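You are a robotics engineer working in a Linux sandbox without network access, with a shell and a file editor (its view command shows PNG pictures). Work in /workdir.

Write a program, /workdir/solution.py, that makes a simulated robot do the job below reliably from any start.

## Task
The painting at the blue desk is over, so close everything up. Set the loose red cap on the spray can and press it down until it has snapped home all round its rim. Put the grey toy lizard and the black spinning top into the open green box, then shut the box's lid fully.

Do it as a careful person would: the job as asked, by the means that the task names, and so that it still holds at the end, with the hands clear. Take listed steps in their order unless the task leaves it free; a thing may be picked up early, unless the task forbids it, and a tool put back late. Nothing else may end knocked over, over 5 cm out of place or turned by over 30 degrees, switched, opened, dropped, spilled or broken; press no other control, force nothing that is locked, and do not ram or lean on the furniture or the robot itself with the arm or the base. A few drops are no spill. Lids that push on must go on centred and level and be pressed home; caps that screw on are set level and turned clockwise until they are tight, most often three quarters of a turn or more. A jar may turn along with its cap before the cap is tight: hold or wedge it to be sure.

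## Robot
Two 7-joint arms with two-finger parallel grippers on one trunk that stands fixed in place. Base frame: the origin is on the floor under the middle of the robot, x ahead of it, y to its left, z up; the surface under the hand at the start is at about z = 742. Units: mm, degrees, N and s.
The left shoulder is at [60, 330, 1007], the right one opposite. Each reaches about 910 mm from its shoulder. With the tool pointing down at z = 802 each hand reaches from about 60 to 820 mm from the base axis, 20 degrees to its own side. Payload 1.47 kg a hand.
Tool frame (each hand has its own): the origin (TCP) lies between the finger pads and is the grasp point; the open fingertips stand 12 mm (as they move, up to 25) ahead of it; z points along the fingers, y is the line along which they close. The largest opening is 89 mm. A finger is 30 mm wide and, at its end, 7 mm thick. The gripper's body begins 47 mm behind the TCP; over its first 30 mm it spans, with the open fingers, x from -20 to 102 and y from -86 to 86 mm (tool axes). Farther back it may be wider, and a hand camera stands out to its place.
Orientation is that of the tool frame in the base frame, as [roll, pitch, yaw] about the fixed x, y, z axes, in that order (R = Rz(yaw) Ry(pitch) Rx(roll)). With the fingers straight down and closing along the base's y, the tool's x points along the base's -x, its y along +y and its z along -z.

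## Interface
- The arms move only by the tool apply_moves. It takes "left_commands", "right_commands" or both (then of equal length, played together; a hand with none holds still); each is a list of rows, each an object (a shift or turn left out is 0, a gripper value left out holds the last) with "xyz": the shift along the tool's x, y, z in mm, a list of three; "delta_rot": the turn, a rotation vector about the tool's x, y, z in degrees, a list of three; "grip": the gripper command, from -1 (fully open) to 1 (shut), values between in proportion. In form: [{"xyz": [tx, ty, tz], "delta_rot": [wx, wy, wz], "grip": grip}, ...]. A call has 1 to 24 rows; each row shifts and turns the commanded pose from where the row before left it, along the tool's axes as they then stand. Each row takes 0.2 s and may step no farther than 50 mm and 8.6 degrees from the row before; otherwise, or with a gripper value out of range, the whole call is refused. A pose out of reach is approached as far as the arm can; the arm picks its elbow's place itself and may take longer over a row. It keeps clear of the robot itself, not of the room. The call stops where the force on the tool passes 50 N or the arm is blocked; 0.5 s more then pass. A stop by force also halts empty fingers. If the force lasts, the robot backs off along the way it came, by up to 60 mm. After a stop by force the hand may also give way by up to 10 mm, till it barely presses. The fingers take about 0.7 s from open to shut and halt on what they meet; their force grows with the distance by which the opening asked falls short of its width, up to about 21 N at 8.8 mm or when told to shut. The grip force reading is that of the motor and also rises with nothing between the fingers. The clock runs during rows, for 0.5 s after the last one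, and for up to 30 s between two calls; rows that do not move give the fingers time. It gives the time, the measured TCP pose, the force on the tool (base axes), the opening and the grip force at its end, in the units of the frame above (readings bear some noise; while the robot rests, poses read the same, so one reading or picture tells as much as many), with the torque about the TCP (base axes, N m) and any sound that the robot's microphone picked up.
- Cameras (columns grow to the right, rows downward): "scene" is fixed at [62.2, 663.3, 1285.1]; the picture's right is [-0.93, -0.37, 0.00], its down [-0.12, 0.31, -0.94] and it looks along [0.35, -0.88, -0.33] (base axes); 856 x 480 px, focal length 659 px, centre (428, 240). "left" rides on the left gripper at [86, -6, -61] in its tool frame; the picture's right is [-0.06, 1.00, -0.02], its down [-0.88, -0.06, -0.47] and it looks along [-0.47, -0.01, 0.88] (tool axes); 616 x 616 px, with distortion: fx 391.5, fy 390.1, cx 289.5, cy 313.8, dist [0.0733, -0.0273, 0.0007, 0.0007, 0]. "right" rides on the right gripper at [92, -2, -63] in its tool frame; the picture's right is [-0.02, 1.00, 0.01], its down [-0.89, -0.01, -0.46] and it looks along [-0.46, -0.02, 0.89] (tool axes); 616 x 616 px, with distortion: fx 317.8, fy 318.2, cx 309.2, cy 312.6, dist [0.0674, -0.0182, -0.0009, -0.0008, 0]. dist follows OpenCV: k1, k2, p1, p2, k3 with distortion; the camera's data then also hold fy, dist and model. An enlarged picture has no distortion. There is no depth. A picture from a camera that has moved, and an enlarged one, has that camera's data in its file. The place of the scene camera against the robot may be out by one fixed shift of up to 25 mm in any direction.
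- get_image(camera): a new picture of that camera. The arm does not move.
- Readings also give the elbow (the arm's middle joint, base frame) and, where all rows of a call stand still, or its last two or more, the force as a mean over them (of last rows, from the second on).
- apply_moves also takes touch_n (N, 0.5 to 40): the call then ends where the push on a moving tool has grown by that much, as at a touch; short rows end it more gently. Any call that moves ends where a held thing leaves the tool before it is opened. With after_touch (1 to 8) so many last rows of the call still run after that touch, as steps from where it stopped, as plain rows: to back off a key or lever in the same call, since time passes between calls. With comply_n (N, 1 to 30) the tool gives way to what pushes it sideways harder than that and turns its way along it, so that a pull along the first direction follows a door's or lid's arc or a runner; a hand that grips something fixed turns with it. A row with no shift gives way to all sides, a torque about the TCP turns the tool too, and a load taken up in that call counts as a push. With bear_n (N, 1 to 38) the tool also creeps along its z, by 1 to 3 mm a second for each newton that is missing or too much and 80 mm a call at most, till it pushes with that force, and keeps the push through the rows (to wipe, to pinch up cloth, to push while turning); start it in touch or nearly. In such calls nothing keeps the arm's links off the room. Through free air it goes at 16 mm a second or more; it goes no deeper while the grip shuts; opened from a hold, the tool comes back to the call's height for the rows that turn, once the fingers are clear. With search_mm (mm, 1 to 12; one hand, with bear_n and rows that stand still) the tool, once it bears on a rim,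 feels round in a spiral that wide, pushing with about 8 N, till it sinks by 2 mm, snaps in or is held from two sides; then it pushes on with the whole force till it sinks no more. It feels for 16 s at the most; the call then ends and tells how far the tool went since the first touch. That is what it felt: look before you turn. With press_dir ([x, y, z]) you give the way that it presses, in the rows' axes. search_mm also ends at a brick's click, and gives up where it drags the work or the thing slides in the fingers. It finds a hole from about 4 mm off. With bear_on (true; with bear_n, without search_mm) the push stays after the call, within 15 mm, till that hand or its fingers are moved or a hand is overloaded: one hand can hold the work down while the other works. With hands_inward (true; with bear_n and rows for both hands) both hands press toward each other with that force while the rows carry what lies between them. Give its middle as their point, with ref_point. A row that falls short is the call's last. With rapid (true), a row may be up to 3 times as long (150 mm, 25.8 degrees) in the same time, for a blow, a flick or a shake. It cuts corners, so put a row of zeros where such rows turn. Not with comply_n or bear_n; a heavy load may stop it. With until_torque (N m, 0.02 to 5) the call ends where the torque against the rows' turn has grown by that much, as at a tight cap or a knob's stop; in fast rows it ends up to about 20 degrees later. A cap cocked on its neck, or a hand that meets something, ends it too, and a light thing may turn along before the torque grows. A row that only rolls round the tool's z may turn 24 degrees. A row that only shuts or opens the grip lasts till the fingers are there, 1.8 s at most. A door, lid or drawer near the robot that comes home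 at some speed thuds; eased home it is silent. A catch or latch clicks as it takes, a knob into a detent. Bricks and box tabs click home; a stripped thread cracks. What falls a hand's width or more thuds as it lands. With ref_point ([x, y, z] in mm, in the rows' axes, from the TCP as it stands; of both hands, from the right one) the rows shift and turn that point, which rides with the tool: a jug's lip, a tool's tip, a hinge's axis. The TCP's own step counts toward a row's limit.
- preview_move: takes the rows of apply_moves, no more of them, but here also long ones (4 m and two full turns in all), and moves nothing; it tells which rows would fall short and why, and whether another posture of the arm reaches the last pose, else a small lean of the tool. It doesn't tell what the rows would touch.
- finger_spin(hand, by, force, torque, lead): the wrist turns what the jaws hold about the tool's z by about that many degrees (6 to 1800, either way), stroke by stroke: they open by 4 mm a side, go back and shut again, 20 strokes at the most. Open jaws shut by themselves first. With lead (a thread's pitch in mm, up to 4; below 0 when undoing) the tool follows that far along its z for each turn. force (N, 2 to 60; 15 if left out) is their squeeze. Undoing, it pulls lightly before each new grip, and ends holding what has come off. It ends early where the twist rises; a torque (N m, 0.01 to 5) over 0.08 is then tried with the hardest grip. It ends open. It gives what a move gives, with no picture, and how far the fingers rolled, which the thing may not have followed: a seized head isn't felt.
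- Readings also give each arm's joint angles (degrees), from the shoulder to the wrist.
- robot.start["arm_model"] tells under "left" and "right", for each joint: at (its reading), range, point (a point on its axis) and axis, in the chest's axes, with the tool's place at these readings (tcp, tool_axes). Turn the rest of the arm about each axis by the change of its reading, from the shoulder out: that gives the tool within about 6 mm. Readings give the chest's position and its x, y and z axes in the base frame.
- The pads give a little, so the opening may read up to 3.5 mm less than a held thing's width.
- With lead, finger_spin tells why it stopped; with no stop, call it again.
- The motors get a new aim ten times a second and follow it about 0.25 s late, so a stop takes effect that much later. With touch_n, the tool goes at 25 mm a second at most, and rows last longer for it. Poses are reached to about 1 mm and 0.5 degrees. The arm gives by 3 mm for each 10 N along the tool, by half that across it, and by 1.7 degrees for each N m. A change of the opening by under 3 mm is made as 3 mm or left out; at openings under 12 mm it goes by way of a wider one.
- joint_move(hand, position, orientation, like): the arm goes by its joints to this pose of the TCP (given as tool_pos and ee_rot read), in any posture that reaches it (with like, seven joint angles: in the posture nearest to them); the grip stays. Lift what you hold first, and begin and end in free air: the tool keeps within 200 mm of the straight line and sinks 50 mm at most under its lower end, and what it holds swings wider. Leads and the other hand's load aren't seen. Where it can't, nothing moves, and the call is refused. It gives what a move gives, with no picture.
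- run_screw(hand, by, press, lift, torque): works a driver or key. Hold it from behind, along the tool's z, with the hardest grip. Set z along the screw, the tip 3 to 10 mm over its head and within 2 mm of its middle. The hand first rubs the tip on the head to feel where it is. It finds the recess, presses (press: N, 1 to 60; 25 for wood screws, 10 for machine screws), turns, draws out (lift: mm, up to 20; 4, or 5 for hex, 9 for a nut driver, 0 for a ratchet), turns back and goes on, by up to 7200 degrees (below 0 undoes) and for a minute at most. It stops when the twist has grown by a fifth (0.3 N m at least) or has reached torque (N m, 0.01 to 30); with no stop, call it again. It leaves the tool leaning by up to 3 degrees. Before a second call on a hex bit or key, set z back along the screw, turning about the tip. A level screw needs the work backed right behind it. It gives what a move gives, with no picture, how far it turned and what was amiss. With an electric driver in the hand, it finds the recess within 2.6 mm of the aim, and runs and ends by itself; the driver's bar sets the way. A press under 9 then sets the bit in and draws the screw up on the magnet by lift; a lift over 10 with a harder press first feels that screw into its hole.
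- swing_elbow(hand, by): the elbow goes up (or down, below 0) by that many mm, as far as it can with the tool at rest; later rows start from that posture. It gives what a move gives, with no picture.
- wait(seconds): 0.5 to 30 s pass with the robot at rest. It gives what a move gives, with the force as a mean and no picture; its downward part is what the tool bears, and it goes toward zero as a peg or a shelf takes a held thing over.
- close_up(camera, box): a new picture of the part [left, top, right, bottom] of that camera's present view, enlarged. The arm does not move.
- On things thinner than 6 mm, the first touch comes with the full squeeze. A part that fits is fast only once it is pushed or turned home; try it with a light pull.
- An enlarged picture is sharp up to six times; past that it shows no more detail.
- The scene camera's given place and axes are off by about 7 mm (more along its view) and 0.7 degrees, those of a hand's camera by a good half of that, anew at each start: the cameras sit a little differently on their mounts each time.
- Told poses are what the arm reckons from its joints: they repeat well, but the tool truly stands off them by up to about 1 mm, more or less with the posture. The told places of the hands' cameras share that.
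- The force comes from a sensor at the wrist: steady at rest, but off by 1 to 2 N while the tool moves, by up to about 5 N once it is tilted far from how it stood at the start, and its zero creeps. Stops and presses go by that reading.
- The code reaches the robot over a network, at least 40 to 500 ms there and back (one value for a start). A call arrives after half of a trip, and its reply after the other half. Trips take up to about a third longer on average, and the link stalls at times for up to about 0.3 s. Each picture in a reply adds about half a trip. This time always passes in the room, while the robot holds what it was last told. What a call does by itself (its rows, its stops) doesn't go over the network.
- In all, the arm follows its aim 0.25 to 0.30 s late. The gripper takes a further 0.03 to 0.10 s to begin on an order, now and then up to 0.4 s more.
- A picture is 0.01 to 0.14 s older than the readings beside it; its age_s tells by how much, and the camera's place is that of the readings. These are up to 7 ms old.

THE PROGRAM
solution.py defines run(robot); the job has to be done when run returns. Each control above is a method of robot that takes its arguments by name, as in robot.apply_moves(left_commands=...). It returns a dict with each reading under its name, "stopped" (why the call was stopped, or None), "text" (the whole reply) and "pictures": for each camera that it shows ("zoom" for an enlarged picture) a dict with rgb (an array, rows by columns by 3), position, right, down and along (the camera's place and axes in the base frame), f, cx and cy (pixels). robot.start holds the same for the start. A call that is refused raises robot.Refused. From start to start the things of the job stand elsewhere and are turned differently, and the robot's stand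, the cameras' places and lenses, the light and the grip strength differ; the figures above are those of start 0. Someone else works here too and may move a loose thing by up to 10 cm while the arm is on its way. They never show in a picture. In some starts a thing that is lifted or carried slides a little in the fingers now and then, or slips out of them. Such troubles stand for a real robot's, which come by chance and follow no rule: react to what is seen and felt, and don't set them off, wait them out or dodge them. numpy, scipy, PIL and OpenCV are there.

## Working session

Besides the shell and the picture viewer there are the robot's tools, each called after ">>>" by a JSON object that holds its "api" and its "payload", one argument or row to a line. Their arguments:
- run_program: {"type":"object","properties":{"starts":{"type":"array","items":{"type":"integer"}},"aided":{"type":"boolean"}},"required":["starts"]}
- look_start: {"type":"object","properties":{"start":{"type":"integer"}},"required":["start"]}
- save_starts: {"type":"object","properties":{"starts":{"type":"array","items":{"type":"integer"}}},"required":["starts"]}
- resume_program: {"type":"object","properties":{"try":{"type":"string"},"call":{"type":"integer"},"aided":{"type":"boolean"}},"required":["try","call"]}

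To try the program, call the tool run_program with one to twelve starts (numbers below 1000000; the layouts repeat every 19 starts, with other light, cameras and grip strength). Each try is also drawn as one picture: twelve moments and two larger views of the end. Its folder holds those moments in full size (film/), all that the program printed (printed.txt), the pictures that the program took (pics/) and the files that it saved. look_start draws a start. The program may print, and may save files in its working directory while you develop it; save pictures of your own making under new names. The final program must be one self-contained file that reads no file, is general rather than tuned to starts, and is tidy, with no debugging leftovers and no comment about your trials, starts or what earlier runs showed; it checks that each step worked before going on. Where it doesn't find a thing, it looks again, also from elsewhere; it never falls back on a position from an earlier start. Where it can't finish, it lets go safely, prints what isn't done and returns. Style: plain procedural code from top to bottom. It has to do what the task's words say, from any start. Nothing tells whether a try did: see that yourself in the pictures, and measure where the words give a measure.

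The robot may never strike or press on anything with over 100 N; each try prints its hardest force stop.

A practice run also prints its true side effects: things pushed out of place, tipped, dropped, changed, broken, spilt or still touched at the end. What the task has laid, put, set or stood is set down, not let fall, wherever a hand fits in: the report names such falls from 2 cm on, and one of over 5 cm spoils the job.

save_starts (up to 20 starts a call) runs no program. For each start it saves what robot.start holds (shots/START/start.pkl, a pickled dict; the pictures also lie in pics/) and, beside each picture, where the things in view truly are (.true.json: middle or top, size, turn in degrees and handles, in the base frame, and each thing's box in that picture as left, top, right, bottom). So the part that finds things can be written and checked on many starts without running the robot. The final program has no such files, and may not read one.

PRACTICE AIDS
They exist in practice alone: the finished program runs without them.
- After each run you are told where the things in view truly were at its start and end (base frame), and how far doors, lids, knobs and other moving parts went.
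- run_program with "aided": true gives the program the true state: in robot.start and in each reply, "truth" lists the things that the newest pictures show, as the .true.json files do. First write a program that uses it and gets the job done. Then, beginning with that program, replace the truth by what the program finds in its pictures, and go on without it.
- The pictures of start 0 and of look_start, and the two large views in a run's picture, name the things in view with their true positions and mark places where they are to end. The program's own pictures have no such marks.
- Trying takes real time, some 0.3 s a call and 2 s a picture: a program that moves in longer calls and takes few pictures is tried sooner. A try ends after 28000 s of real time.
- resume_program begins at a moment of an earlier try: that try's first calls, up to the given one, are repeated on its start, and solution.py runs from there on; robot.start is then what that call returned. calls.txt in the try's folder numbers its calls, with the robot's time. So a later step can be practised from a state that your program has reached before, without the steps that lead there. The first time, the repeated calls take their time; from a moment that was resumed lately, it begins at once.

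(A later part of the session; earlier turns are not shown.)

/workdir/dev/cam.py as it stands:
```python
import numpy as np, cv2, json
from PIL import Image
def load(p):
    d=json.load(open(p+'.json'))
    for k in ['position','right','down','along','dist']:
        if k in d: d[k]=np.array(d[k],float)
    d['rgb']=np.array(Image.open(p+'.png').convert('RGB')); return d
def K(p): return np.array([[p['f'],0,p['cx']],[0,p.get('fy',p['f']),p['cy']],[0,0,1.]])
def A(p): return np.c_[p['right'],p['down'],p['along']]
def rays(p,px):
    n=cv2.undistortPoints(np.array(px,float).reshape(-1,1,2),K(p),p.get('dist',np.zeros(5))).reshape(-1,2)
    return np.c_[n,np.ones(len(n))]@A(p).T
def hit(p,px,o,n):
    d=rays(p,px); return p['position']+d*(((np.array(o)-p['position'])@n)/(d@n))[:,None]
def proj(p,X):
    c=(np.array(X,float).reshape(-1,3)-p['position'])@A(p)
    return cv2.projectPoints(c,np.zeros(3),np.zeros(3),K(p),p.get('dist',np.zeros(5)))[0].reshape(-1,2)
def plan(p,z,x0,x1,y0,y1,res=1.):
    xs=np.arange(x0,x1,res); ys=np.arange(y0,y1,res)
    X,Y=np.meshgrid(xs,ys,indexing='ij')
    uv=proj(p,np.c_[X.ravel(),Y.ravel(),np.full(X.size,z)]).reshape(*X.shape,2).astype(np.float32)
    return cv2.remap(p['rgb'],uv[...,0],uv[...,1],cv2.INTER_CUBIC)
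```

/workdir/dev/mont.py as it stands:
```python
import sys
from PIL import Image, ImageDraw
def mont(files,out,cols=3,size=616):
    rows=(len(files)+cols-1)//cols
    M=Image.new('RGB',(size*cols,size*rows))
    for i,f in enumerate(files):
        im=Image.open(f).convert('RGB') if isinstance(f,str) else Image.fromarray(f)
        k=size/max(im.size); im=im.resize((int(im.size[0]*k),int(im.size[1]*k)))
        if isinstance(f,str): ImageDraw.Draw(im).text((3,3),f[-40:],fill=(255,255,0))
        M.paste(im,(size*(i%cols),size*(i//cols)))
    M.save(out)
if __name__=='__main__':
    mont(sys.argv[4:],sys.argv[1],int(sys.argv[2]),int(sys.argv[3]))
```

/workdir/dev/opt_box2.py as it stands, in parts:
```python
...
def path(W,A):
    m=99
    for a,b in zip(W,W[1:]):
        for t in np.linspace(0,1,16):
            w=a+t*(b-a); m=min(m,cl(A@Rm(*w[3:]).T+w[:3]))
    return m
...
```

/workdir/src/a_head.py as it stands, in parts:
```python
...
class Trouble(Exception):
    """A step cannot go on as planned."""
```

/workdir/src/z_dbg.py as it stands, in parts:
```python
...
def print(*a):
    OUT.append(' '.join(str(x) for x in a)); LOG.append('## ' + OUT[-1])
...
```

```bash
cd /workdir && cat > dev/lg.py <<'E'
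import sys,re
L=open(sys.argv[1]+'/log.txt').read().split('\n'); pat=sys.argv[2]; b,a=int(sys.argv[3]),int(sys.argv[4]); k=int(sys.argv[5]) if len(sys.argv)>5 else 0
i=[j for j,l in enumerate(L) if re.search(pat,l)][k]
for l in L[max(0,i-b):i+a+1]:
    l=l.replace('apply_moves ','').replace(', ',' ').replace('get_image','img').replace('right','R').replace('left','L').replace('spinning ','').replace('green parts ','').replace('stopped in row','STOP')
    if l.split()[1:2]==['img'] and '|' not in l: continue
    print(re.sub(r' t[\d.]+ \[',' [',l)[:230])
E
python3 dev/lg.py runs/014_start2 'spinning top width' 1 12; echo; python3 dev/lg.py runs/014_start3 'grey width' 4 5; echo; python3 dev/lg.py runs/014_start16 'grey width' 12 3; echo; python3 dev/lg.py runs/014_start14 'grey width' 12 3; echo;  python3 dev/lg.py runs/014_start14 'cap blocked' 4 0;
```

```text
115 R [653.6 -271.1 811.4] [180.0 9.9 -110.1] w49.6 F[-0.3 -0.1 0.1] q[-125 -63 105 95 74 75 74] e[257 -139 1123]  
## top width 49.6
116 R [654.7 -272.6 890.3] [180.0 9.9 -110.1] w49.6 F[-0.4 -0.4 0.0] q[-124 -58 100 92 68 82 77] e[246 -150 1153]   | top: 655 -273 857 t0 y-153
117 img R  | top: 654 -273 857 t0 y-153
118 R [288.8 -329.0 909.6] [-173.7 8.0 -147.3] w49.6 F[0.1 -0.4 0.1] q[-47 -82 43 169 48 81 107] e[-106 -96 1084]   | top: 290 -333 877 t7 y169
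120 R [309.5 -113.6 925.8] [-176.6 14.5 -175.6] w49.6 F[0.0 -0.4 0.1] q[-28 -80 62 150 59 79 173] e[-168 -152 1080]   | top: 312 -116 893 t6 y141
122 R [309.6 -113.9 926.0] [-176.7 14.5 -175.6] w49.6 F[0.0 0.0 0.0] q[-28 -80 62 150 59 79 173] e[-168 -152 1080]  
123 R [309.6 -113.9 926.0] [-176.7 14.5 -175.6] w49.6 F[0.0 0.0 0.0] q[-28 -80 62 150 59 79 173] e[-168 -152 1080]  
124 R [309.6 -113.9 926.0] [-176.7 14.5 -175.6] w49.6 F[-0.2 0.3 0.1] q[-28 -80 62 150 59 79 173] e[-168 -152 1080]  
## trouble the R hand cannot reach [ 343. -128.  916.]
125 wait R [309.6 -113.9 926.0] [-176.7 14.5 -175.6] w49.6 F[-0.1 0.0 0.2] q[-28 -80 62 150 59 79 173] e[-168 -152 1080]  

87 R [688.1 -358.6 763.9] [-179.9 -0.1 -80.9] w47.1 F[-0.1 0.0 1.1] q[-143 -63 121 82 57 65 49] e[307 -201 1112] STOP 9 (R hand): the force 
## desk touch 0.9
88 R [688.0 -358.5 765.9] [-179.8 -0.1 -80.9] w47.1 F[0.0 0.0 0.0] q[-143 -63 121 83 57 65 49] e[307 -201 1113]  
89 R [687.9 -358.5 765.7] [179.7 0.1 -80.9] w39.9 F[0.1 0.0 0.1] q[-143 -63 121 82 56 66 49] e[308 -202 1111]  
## grey width 39.9
90 R [687.5 -357.9 879.8] [179.9 0.0 -81.0] w39.9 F[0.1 0.0 -0.2] q[-141 -55 113 78 50 77 52] e[289 -210 1153]   | grey: 689 -371 860 t0 y-81
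91 img R  | grey: 690 -371 860 t0 y-81
92 R [317.4 -316.7 898.1] [-173.2 8.0 -143.3] w29.3 F[0.0 -0.2 0.0] q[-49 -77 51 166 55 77 103] e[-88 -91 1105] STOP 15 (R hand): the held thud | grey: 192 -294 722 t105 y-129
## trouble STOP 15 (R hand): the held thing L the tool; the commanded pose is now the measured one
93 wait R [317.4 -316.7 898.1] [-173.3 7.9 -143.3] w29.3 F[-0.1 0.2 0.0] q[-49 -77 50 166 55 77 103] e[-88 -90 1104]  thud | grey: 429 -313 1 t0 y-32

88 R [720.4 -388.1 903.0] [-180.0 -10.5 -120.0] w88.8 F[-0.5 -0.6 0.2] q[-153 -67 107 51 51 92 97] e[330 -253 1105]  
90 R [728.6 -364.3 868.1] [-179.7 -0.1 -82.7] w88.8 F[-0.1 -0.4 0.2] q[-150 -62 116 64 54 81 57] e[320 -239 1120]  
91 R [728.4 -364.8 868.1] [179.8 0.1 -83.4] w88.8 F[-0.3 -0.1 -0.1] q[-151 -63 116 62 53 81 58] e[321 -241 1119]  
92 R [727.8 -362.8 868.7] [179.9 0.0 -82.8] w88.8 F[-0.3 -0.3 0.2] q[-151 -62 116 63 53 81 57] e[319 -240 1120]  
94 R [727.6 -362.8 868.3] [-179.7 -0.1 -82.8] w47.2 F[-0.4 -0.2 0.2] q[-150 -62 115 64 54 80 57] e[318 -236 1120]  
95 R [728.3 -362.9 798.1] [179.9 0.1 -82.8] w47.2 F[-0.3 -0.2 0.4] q[-150 -68 118 66 57 75 55] e[327 -231 1093]   | grey: 721 -407 758 t0 y-83
96 R [728.6 -362.6 775.4] [179.9 0.0 -83.1] w47.2 F[-0.2 -0.4 0.7] q[-150 -70 119 67 58 73 55] e[330 -229 1083] STOP 9 (R hand): the force 
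## desk touch -0.4
97 R [727.6 -362.4 777.4] [179.9 0.0 -83.1] w47.2 F[-0.1 -0.2 0.1] q[-150 -69 119 67 58 73 55] e[329 -229 1085]  
98 R [728.1 -362.5 777.5] [-180.0 0.0 -83.1] w27.9 F[-0.3 -0.1 0.3] q[-150 -69 119 67 58 73 55] e[329 -228 1083]   | grey: 726 -407 758 t0 y-90
## grey width 27.9
99 R [727.9 -365.2 892.4] [179.9 0.0 -83.1] w27.9 F[-0.3 -0.3 0.0] q[-151 -62 113 60 54 85 58] e[319 -245 1123]  
101 R [389.3 -324.5 912.9] [-173.4 8.1 -136.4] w27.9 F[-0.2 -0.5 0.0] q[-66 -64 58 153 59 73 91] e[-1 -81 1157]  

91 R [780.9 -322.4 897.7] [-168.0 -3.2 -120.2] w88.8 F[0.1 0.3 0.0] q[-147 -75 94 52 70 83 100] e[327 -219 1074]  
93 R [784.0 -300.5 861.5] [-173.3 -3.0 -64.3] w88.8 F[0.0 0.3 0.2] q[-150 -74 103 50 72 82 45] e[334 -233 1072]  
94 R [784.1 -300.6 861.6] [-173.9 -3.1 -64.4] w88.8 F[-0.1 0.5 0.2] q[-151 -75 103 49 72 83 45] e[335 -236 1071]  
96 R [784.2 -300.7 861.7] [-173.8 -3.1 -64.4] w47.2 F[-0.1 0.3 0.4] q[-151 -75 103 49 72 83 45] e[335 -236 1071]  
97 R [783.6 -299.2 791.9] [-173.9 -3.0 -63.9] w47.2 F[0.0 0.3 0.3] q[-149 -80 105 53 74 77 43] e[336 -225 1043]   | grey: 793 -377 752 t0 y-67
98 R [783.6 -299.6 774.1] [-173.9 -3.0 -63.9] w47.2 F[-0.4 0.2 0.8] q[-149 -81 106 53 75 75 43] e[337 -224 1036] STOP 8 (R hand): the force 
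## desk touch 4.1
99 R [783.7 -299.5 776.4] [-173.9 -3.0 -63.9] w47.2 F[-0.1 0.4 0.3] q[-149 -81 106 53 75 75 43] e[336 -224 1037]  
100 R [783.7 -299.6 776.2] [-173.9 -3.0 -63.9] w28.4 F[0.0 0.5 0.3] q[-149 -81 106 53 75 75 43] e[336 -224 1037]  
## grey width 28.4
101 R [783.6 -299.6 886.9] [-173.7 -3.2 -64.0] w28.4 F[-0.1 0.5 -0.1] q[-152 -73 102 46 71 85 46] e[335 -242 1081]  
103 R [465.0 -275.2 908.0] [-173.2 7.8 -127.8] w28.4 F[0.0 0.8 0.6] q[-80 -70 70 138 70 81 86] e[63 -55 1123]  

18 L [516.8 197.1 865.1] [-179.8 -0.1 -150.3] w72.9 F[0.0 -0.1 0.1] q[63 13 -49 124 13 48 -144] e[139 258 1284]  
19 L [516.0 198.9 865.1] [-179.8 0.4 -149.8] w72.9 F[-0.3 0.0 0.0] q[64 12 -49 124 13 47 -143] e[137 258 1285]  
21 L [517.4 197.7 831.2] [-179.8 0.0 -150.0] w72.9 F[-0.8 0.3 0.4] q[60 17 -45 125 18 43 -147] e[153 241 1275] STOP 11 (L hand): the force 
## cap blocked
```

```bash
cd /workdir && cat > dev/data.py <<'E'
import sys,glob,pickle,os,json,time; sys.path.insert(0,'/workdir/dev')
import numpy as np, cv2
from cam import load
from mont import mont
np.set_printoptions(precision=1,suppress=True,linewidth=200)
def run_pics(d):
    M=pickle.load(open(d+'/meta.pkl','rb')); F=[f[:-4] for f in sorted(glob.glob(d+'/pics/*.png')) if not os.path.basename(f).startswith('000')]
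    assert len(M)==len(F),(d,len(M),len(F))
    for m,f in zip(M,F): m['file']=f
    return M
E
python3 - <<'E'
import sys; sys.path.insert(0,'dev')
from data import *
M=run_pics('runs/014_start3'); print([m['tag'] for m in M])
mont([m['file']+'.png' for m in M[:12]],'v/a.png',4,460)
E
```

```text
['survey', 'survey', 'survey', 'survey', 'cap_high', 'cap_low', 'cap_held', 'can_high', 'can_low', 'capped', 'capped', 'capped', 'survey', 'survey', 'survey', 'survey', 'survey', 'grey_front', 'grey_mid', 'grey_hover', 'grey_held', 'lost', 'lost', 'survey', 'survey', 'survey', 'survey', 'spinning top_front', 'spinning top_mid', 'spinning top_hover', 'spinning top_held', 'box_side', 'box_front', 'inside', 'lid_open', 'lid_open', 'lid_shut', 'lid_shut', 'lid_shut']
```

View /workdir/v/a.png

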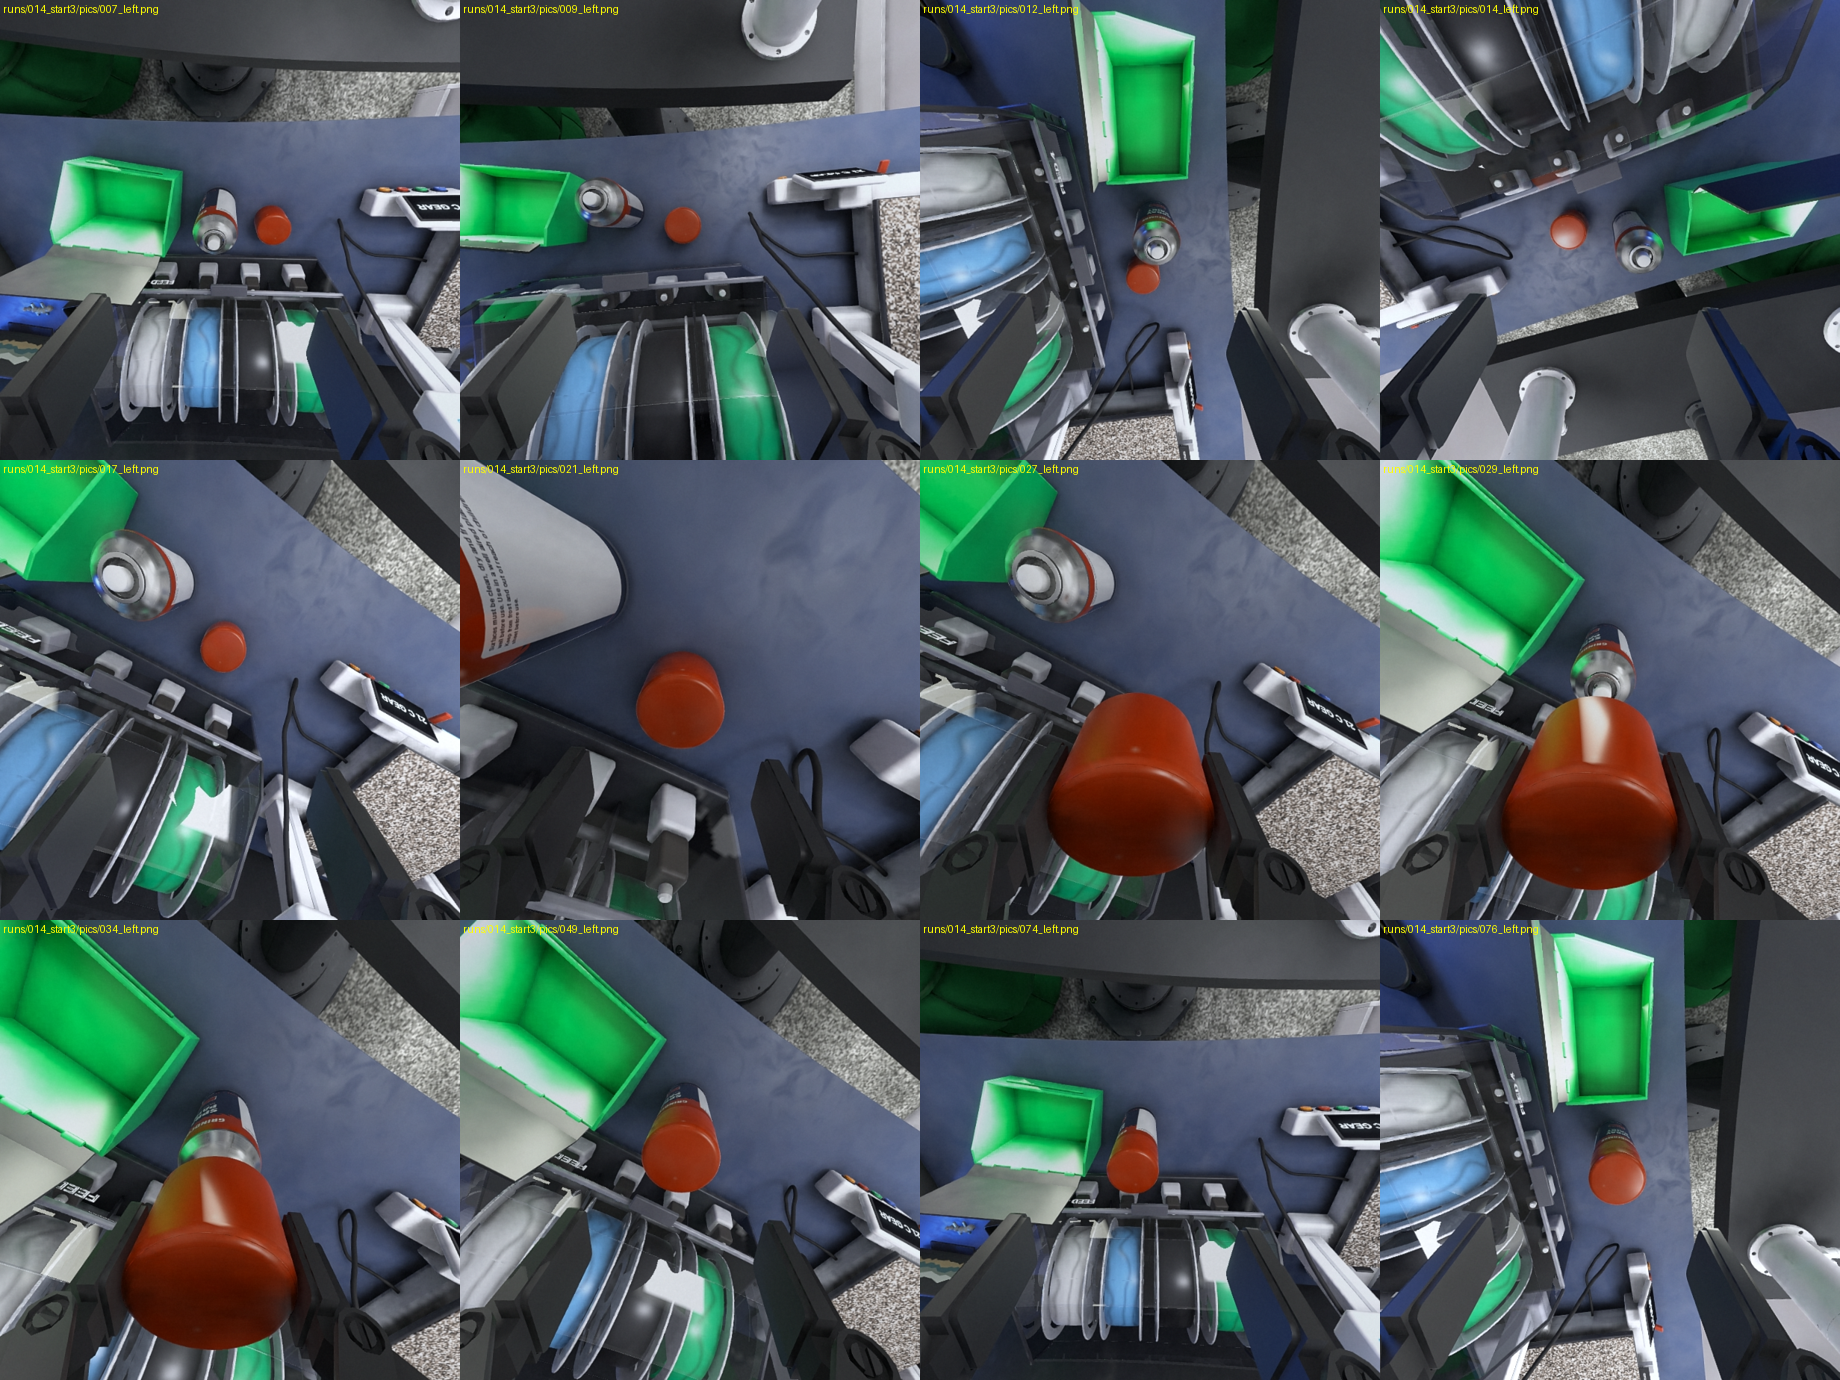

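```bash
cd /workdir && cat > src/c_camera.py <<'E'

# ---------------------------------------------------------------- the hand cameras

def view_of(picture, mount):
    """A picture with its camera's data; mount is the correction found for that camera."""
    lens = np.array([[picture['f'], 0, picture['cx']],
                     [0, picture.get('fy', picture['f']), picture['cy']], [0, 0, 1]], float)
    view = SimpleNamespace(
        rgb=np.ascontiguousarray(picture['rgb'], np.uint8), lens=lens,
        dist=np.array(picture.get('dist', np.zeros(5)), float),
        told_place=np.array(picture['position'], float),
        told_axes=np.column_stack([picture[k] for k in ('right', 'down', 'along')]))
    remount(view, mount)
    return view


def remount(view, mount):
    view.place = view.told_place + view.told_axes @ mount[:3]
    view.axes = view.told_axes @ Rotation.from_rotvec(mount[3:], degrees=True).as_matrix()


def project(view, points):
    """The pixels (column, row) at which points are seen."""
    local = (points - view.place) @ view.axes
    depth = np.maximum(local[..., 2], 1.0)
    x, y = local[..., 0] / depth, local[..., 1] / depth
    k1, k2, p1, p2, k3 = view.dist
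    rr = np.minimum(x * x + y * y, 2.5)
    bulge = 1 + rr * (k1 + rr * (k2 + rr * k3)) + np.clip(2 * (p1 * y + p2 * x), -0.1, 0.1)
    return np.stack([view.lens[0, 0] * (x * bulge + p2 * rr) + view.lens[0, 2],
                     view.lens[1, 1] * (y * bulge + p1 * rr) + view.lens[1, 2]], -1)


def sights(view, pixels):
    """Unit lines of sight through pixels, in the camera's axes."""
    flat = cv2.undistortPoints(np.array(pixels, float).reshape(-1, 1, 2), view.lens, view.dist)
    return unit(np.c_[flat[:, 0], np.ones(len(flat))])


def unit(vectors):
    return vectors / (np.linalg.norm(vectors, axis=-1, keepdims=True) + 1e-12)


def calibrate(views):
    """How the camera truly sits on its hand: lines of sight to one feature have to meet."""
    sift, features = cv2.SIFT_create(2500, contrastThreshold=0.012, enable_precise_upscale=True), []
    for view in views:
        grey = cv2.createCLAHE(3.0, (6, 6)).apply(cv2.cvtColor(view.rgb, cv2.COLOR_RGB2GRAY))
        spots, marks = sift.detectAndCompute(grey, None)
        features.append((view, sights(view, [spot.pt for spot in spots]),
                         np.sqrt(marks / marks.sum(1, keepdims=True))))
    pairs = []
    for (one, sight1, marks1), (two, sight2, marks2) in combinations(features, 2):
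        twins = [(a.queryIdx, a.trainIdx) for a, b in cv2.BFMatcher().knnMatch(marks1, marks2, k=2)
                 if a.distance < 0.85 * b.distance]
        first, second = np.array(twins, int).reshape(-1, 2).T
        pairs.append((one, two, sight1[first], sight2[second]))

    def misses(mount):
        for view in views:
            remount(view, mount)
        found = []
        for one, two, sight1, sight2 in pairs:
            base = unit(two.place - one.place)
            ray1, ray2 = sight1 @ one.axes.T, sight2 @ two.axes.T
            plane1, plane2 = np.cross(base, ray1), np.cross(base, ray2)
            found.append((plane1 * ray2).sum(1) / np.sqrt((plane1 ** 2 + plane2 ** 2).sum(1)))
        return np.concatenate(found) * views[0].lens[0, 0]

    mount, spread = np.zeros(6), np.array([3, 3, 3, 0.35, 0.35, 0.35])
    for gate in (14, 6, 3, 1.5):
        good = np.abs(misses(mount)) < gate
        mount = least_squares(lambda m: np.r_[soften(misses(m)[good], gate / 3), m / spread],
                              mount).x
    if DEBUG: e = misses(mount); print('cal', len(e), (np.abs(e) < 1.5).sum(), np.median(np.abs(e[np.abs(e) < 1.5])).round(2), mount[:3], (mount[3:] * 10))
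    for view in views:
        remount(view, mount)
    return mount


def soften(errors, scale):
    """Residuals whose squares grow only slowly past scale, so that outliers count for little."""
    return np.sign(errors) * scale * np.sqrt(np.log1p((errors / scale) ** 2))

E
cat >> dev/data.py <<'E'
DEBUG=True
for f in sorted(glob.glob('/workdir/src/[abc]_*.py')):
    if 'truth' not in f: exec(compile(open(f).read(),f,'exec'))
E
python3 - <<'E'
import sys; sys.path.insert(0,'dev')
from data import *
for d in sorted(glob.glob('runs/014*')):
    M=run_pics(d)
    for h in('left','right'):
        S=[m for m in M if m['hand']==h and m['tag']=='survey'][:4+(h=='right')]
        t=time.time(); print(d,h); calibrate([view_of(load(m['file']),np.zeros(6)) for m in S])
        O=[m for m in M if m['hand']==h and m['tag'] in('cap_high','cap_low','capped','grey_front','grey_mid','grey_hover','spinning top_front','spinning top_hover','inside')][:5]
        calibrate([view_of(load(m['file']),np.zeros(6)) for m in S+O])
print(time.time()-t)
mont([m['file']+'.png' for m in M if m['hand']=='right'][:12],'v/a.png',4,460)
E
```

```text
runs/014_start14 left
cal 826 321 0.11 [ 0.6 -0.5 -0.4] [-0.1  3.9  1.7]
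cal 7921 4418 0.13 [ 1.7 -0.7  1.2] [-0.3  3.3  1.8]
runs/014_start14 right
cal 1132 440 0.12 [ 4.9 -1.  -3.2] [-1.3 -1.9 -2.5]
cal 4367 1019 0.17 [ 4.9 -1.3 -4.1] [-1.4 -1.9 -3. ]
runs/014_start16 left
cal 761 224 0.12 [-2.1  2.4  0.9] [ 2.1 -0.1 -0.5]
cal 9355 5396 0.16 [-0.7  2.6  1. ] [ 2.1 -1.3  0.5]
runs/014_start16 right
cal 1147 253 0.27 [-3.2  2.8  7.2] [-3.7 -2.4 -1.4]
cal 5180 934 0.3 [-3.7  2.9  7.5] [-2.  -2.3 -1.8]
runs/014_start2 left
cal 684 104 0.21 [ 0.5  3.9 -0.8] [ 2.  -5.2 -3.1]
cal 7877 4402 0.08 [ 0.4  3.6 -2.6] [ 2.  -4.3 -4.4]
runs/014_start2 right
cal 1610 316 0.29 [ 2.3  2.6 -1.9] [-0.9 -1.4 -1. ]
cal 7034 1086 0.33 [ 2.1  5.1 -3.7] [ 0.4 -0.9  0.9]
runs/014_start3 left
cal 916 125 0.44 [-4.4  0.7  0.5] [-4.9  5.8 -2.7]
cal 7512 3052 0.14 [-0.6  5.2  0.5] [ 1.   1.5 -0.9]
runs/014_start3 right
cal 1683 393 0.27 [ 3.3 -0.6 -1.9] [ 2.2 -2.  -0.1]
cal 6563 1195 0.28 [ 2.7 -0.8 -2.5] [ 3.4 -1.4 -2.1]
3.9233851432800293
```

View /workdir/v/a.png

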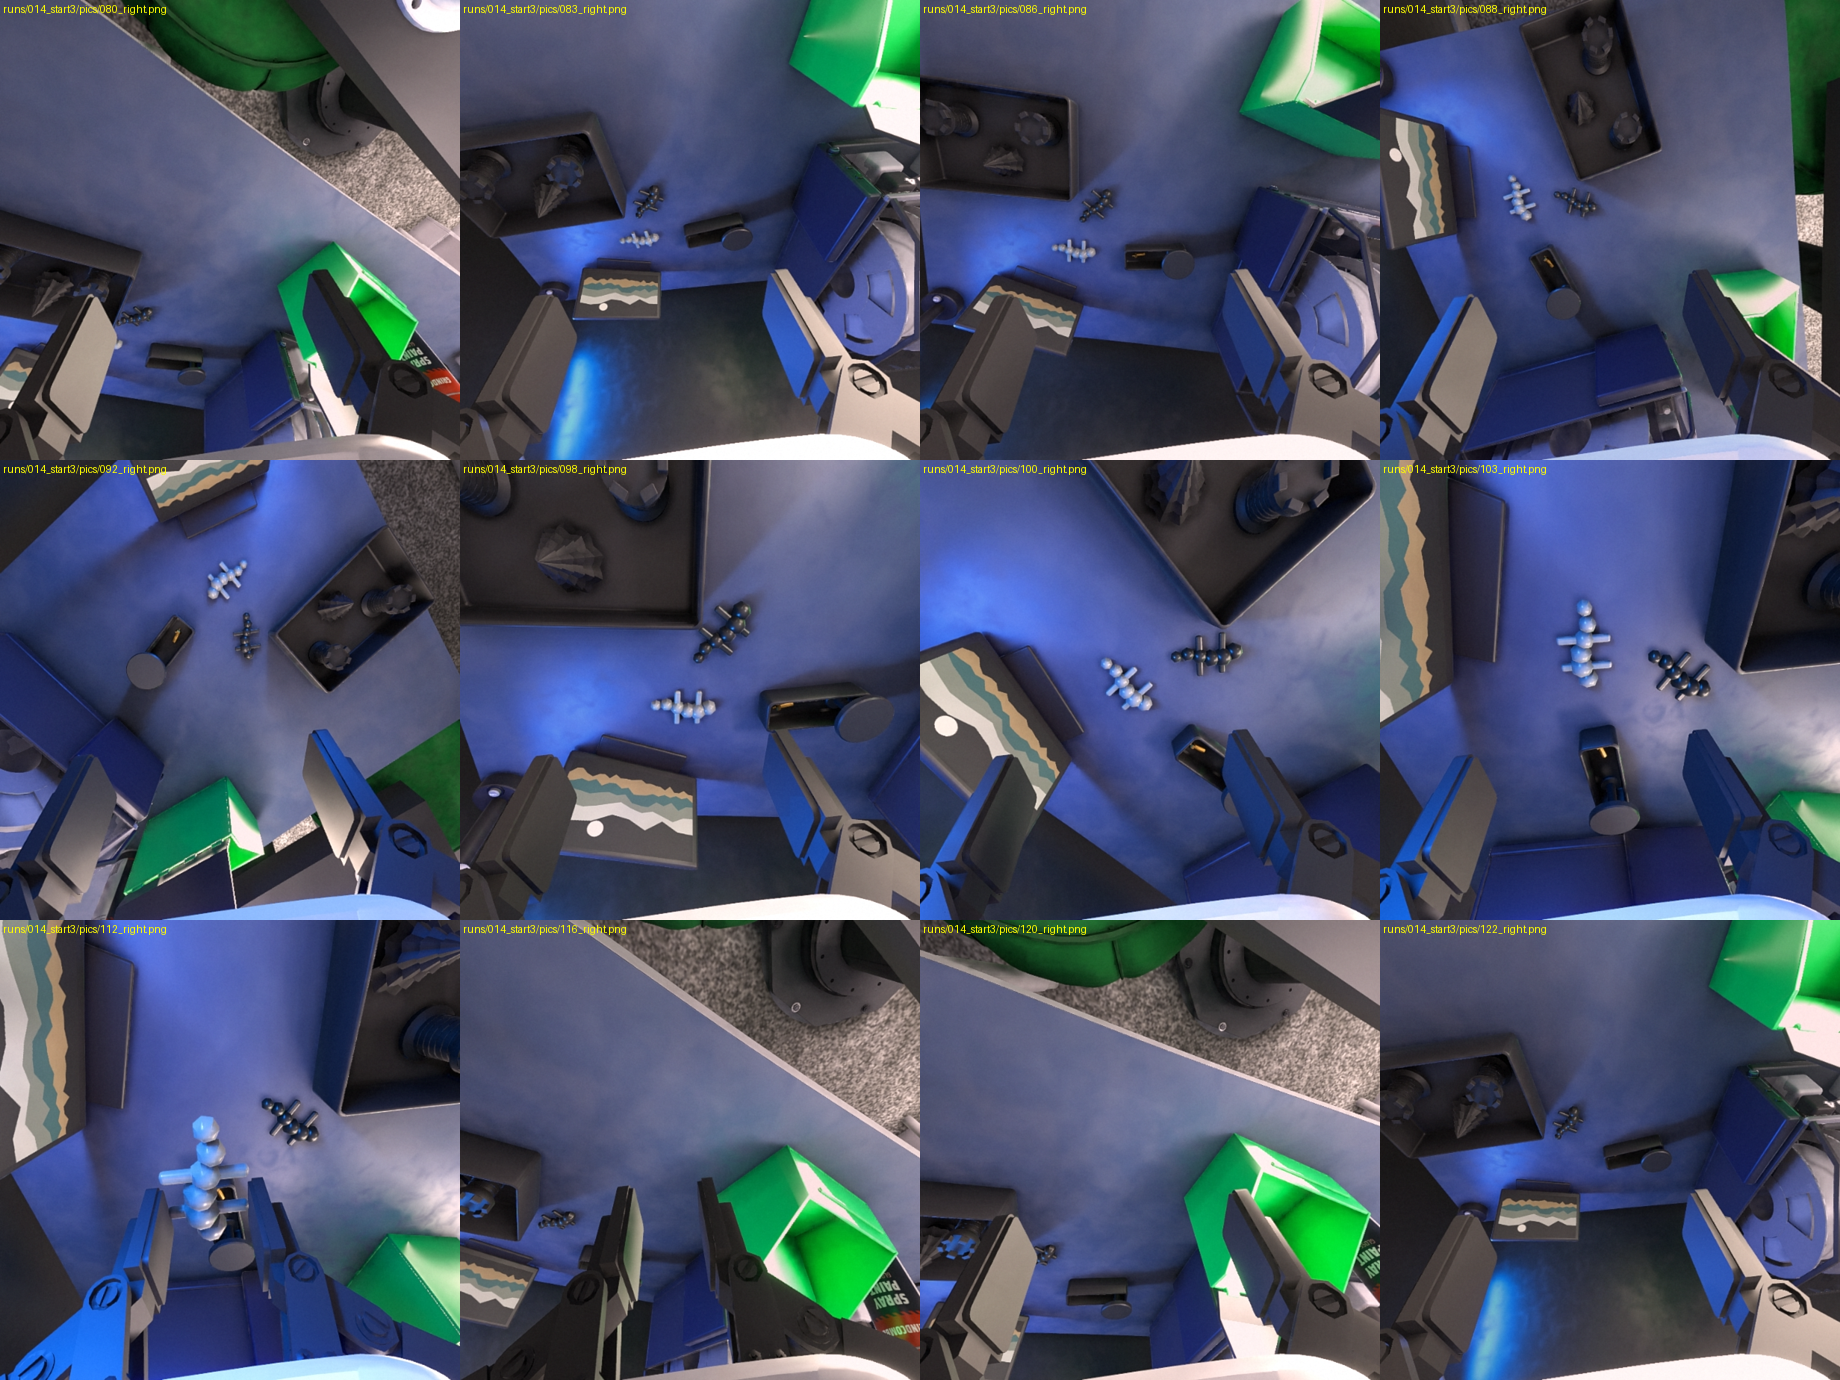

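```bash
cd /workdir && python3 - <<'E'
s=open('src/c_camera.py').read()
a=s.index("def calibrate"); b=s.index("def soften")
s=s[:a]+'''def features(view):
    """Lines of sight to the picture's SIFT features, and their descriptors."""
    grey = cv2.createCLAHE(3.0, (6, 6)).apply(cv2.cvtColor(view.rgb, cv2.COLOR_RGB2GRAY))
    sift = cv2.SIFT_create(4000, contrastThreshold=0.012, enable_precise_upscale=True)
    spots, marks = sift.detectAndCompute(grey, None)
    if len(spots) < 10:
        raise Trouble('a hand camera shows nothing')
    return sights(view, [spot.pt for spot in spots]), np.sqrt(marks / marks.sum(1, keepdims=True))


def twins(one, two):
    """The lines of sight to features that two views share."""
    (sight1, marks1), (sight2, marks2) = one.features, two.features
    base = unit(two.place - one.place)
    ray1, ray2 = np.float32(sight1 @ one.axes.T), np.float32(sight2 @ two.axes.T)
    may_meet = np.abs(np.float32(unit(np.cross(base, ray1))) @ ray2.T) < 0.06
    may_meet &= (ray1 @ base)[:, None] > ray2 @ base
    alike = marks1 @ marks2.T * may_meet
    first, second = np.arange(len(alike)), alike.argmax(1)
    best, mutual = alike[first, second], alike.argmax(0)[second] == first
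    alike[first, second] = 0
    sure = mutual & (best > 0.92) & (1 - best < 0.55 * (1 - alike.max(1)))
    sure &= np.linalg.norm(sight1 - sight2[second], axis=1) > 0.01  # else it is on the hand itself
    keep = first[sure][np.argsort(-best[sure])[:150]]
    return sight1[keep], sight2[second[keep]]


def calibrate(views):
    """How the camera truly sits on its hand: lines of sight to one feature have to meet."""
    for view in views:
        view.features = features(view)
    pairs = [(one, two, *twins(one, two)) for one, two in combinations(views, 2)]

    def misses(values):
        """Given the mount and each view's own small error of pose; in pixels."""
        for view, own in zip(views, values[6:].reshape(-1, 6)):
            remount(view, values[:6] + own)
        found = []
        for one, two, sight1, sight2 in pairs:
            base = unit(two.place - one.place)
            ray1, ray2 = sight1 @ one.axes.T, sight2 @ two.axes.T
            plane1, plane2 = np.cross(base, ray1), np.cross(base, ray2)
            found.append((plane1 * ray2).sum(1) / np.sqrt((plane1 ** 2 + plane2 ** 2).sum(1)))
        return np.concatenate(found) * views[0].lens[0, 0]

    spread = np.repeat([3, 0.3] + [0.25, 0.03] * len(views), 3)
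    values = np.zeros(len(spread))
    for gate in (14, 5, 2, 1):
        good = np.abs(misses(values)) < gate
        values = least_squares(lambda v: np.r_[soften(misses(v)[good], gate / 3) / 0.4, v / spread],
                               values, x_scale=spread, max_nfev=8).x
    if DEBUG: e = misses(values); print('cal', len(e), (np.abs(e) < 1).sum(), np.median(np.abs(e[np.abs(e) < 1])).round(2), values[:3], values[3:6] * 10, [len(p[2]) for p in pairs][:10], np.std(values[6:] / spread[6:]).round(2))
    for view in views:
        remount(view, values[:6])
    return values[:6]


'''+s[b:]
open('src/c_camera.py','w').write(s)
E
python3 - <<'E'
import sys; sys.path.insert(0,'dev')
from data import *
for d in sorted(glob.glob('runs/014*')):
    M=run_pics(d)
    for h in('left','right'):
        S=[m for m in M if m['hand']==h and m['tag']=='survey'][:4+(h=='right')]
        t=time.time(); print(d,h); calibrate([view_of(load(m['file']),np.zeros(6)) for m in S]); t=time.time()-t
        O=[m for m in M if m['hand']==h and m['tag'] in('cap_high','cap_low','can_high','grey_front','grey_mid','grey_hover','spinning top_front','spinning top_hover','inside')][:3]
        O.append(dict(file=d+'/pics/000_'+h))
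        calibrate([view_of(load(m['file']),np.zeros(6)) for m in S+O])
print(t)
E
```

```text
runs/014_start14 left
cal 342 261 0.1 [-0.3  1.6  1.5] [0.7 3.9 2.6] [43, 82, 8, 150, 29, 30] 0.17
cal 1421 961 0.11 [0.8 0.3 0.3] [-0.2  3.1  2.9] [43, 82, 8, 17, 9, 19, 150, 150, 29, 89] 0.57
runs/014_start14 right
cal 437 335 0.1 [ 4.8 -1.9 -2.6] [-1.  -2.  -2.8] [8, 40, 75, 1, 62, 27, 12, 82, 35, 95] 0.18
cal 1298 962 0.11 [ 4.7 -1.3 -4.1] [-1.4 -1.6 -2.9] [8, 40, 75, 1, 7, 3, 2, 150, 62, 27] 0.24
runs/014_start16 left
cal 264 182 0.1 [-1.1  2.1 -1.4] [ 1.2 -0.3 -4.4] [49, 14, 6, 134, 27, 34] 0.16
cal 1685 1297 0.07 [-1.1  2.2  1.3] [ 2.2 -0.9  0.2] [49, 14, 6, 83, 13, 150, 150, 134, 27, 146] 0.39
runs/014_start16 right
cal 326 181 0.21 [-2.3  2.6  5.1] [-1.9 -4.5 -2.8] [13, 12, 10, 10, 32, 24, 16, 87, 38, 84] 0.23
cal 1157 709 0.15 [-4.2  3.1  6.7] [-2.3 -1.1 -1.8] [13, 12, 10, 10, 9, 5, 6, 150, 32, 24] 0.32
runs/014_start2 left
cal 147 66 0.16 [-1.   2.7 -0.7] [ 2.2 -2.8 -5.6] [41, 19, 14, 35, 15, 23] 0.29
cal 1500 1206 0.04 [-1.4  3.6 -1.4] [ 2.2 -3.1 -3.7] [41, 19, 14, 150, 16, 150, 150, 35, 15, 101] 0.28
runs/014_start2 right
cal 349 205 0.22 [-1.1  4.8 -2.7] [2.7 2.7 1.5] [25, 22, 9, 14, 57, 25, 14, 81, 34, 68] 0.28
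cal 1189 686 0.23 [ 2.   5.7 -3.3] [ 1.2 -0.8  0.6] [25, 22, 9, 14, 15, 8, 6, 20, 57, 25] 0.26
runs/014_start3 left
cal 196 84 0.2 [-4.5  0.4 -0.2] [-5.4  6.1 -4.9] [17, 26, 16, 62, 42, 33] 0.44
cal 1383 998 0.07 [-0.2  4.4 -0. ] [ 0.4  1.2 -1.4] [17, 26, 16, 54, 8, 62, 150, 62, 42, 49] 0.39
runs/014_start3 right
cal 459 284 0.19 [ 1.6 -0.  -2.7] [ 4.  -0.3  1.3] [23, 19, 13, 13, 69, 36, 23, 102, 59, 102] 0.34
cal 1615 1056 0.16 [ 2.8 -1.1 -2. ] [ 2.9 -1.9 -1.5] [23, 19, 13, 13, 10, 12, 16, 150, 69, 36] 0.39
1.309051275253296
```

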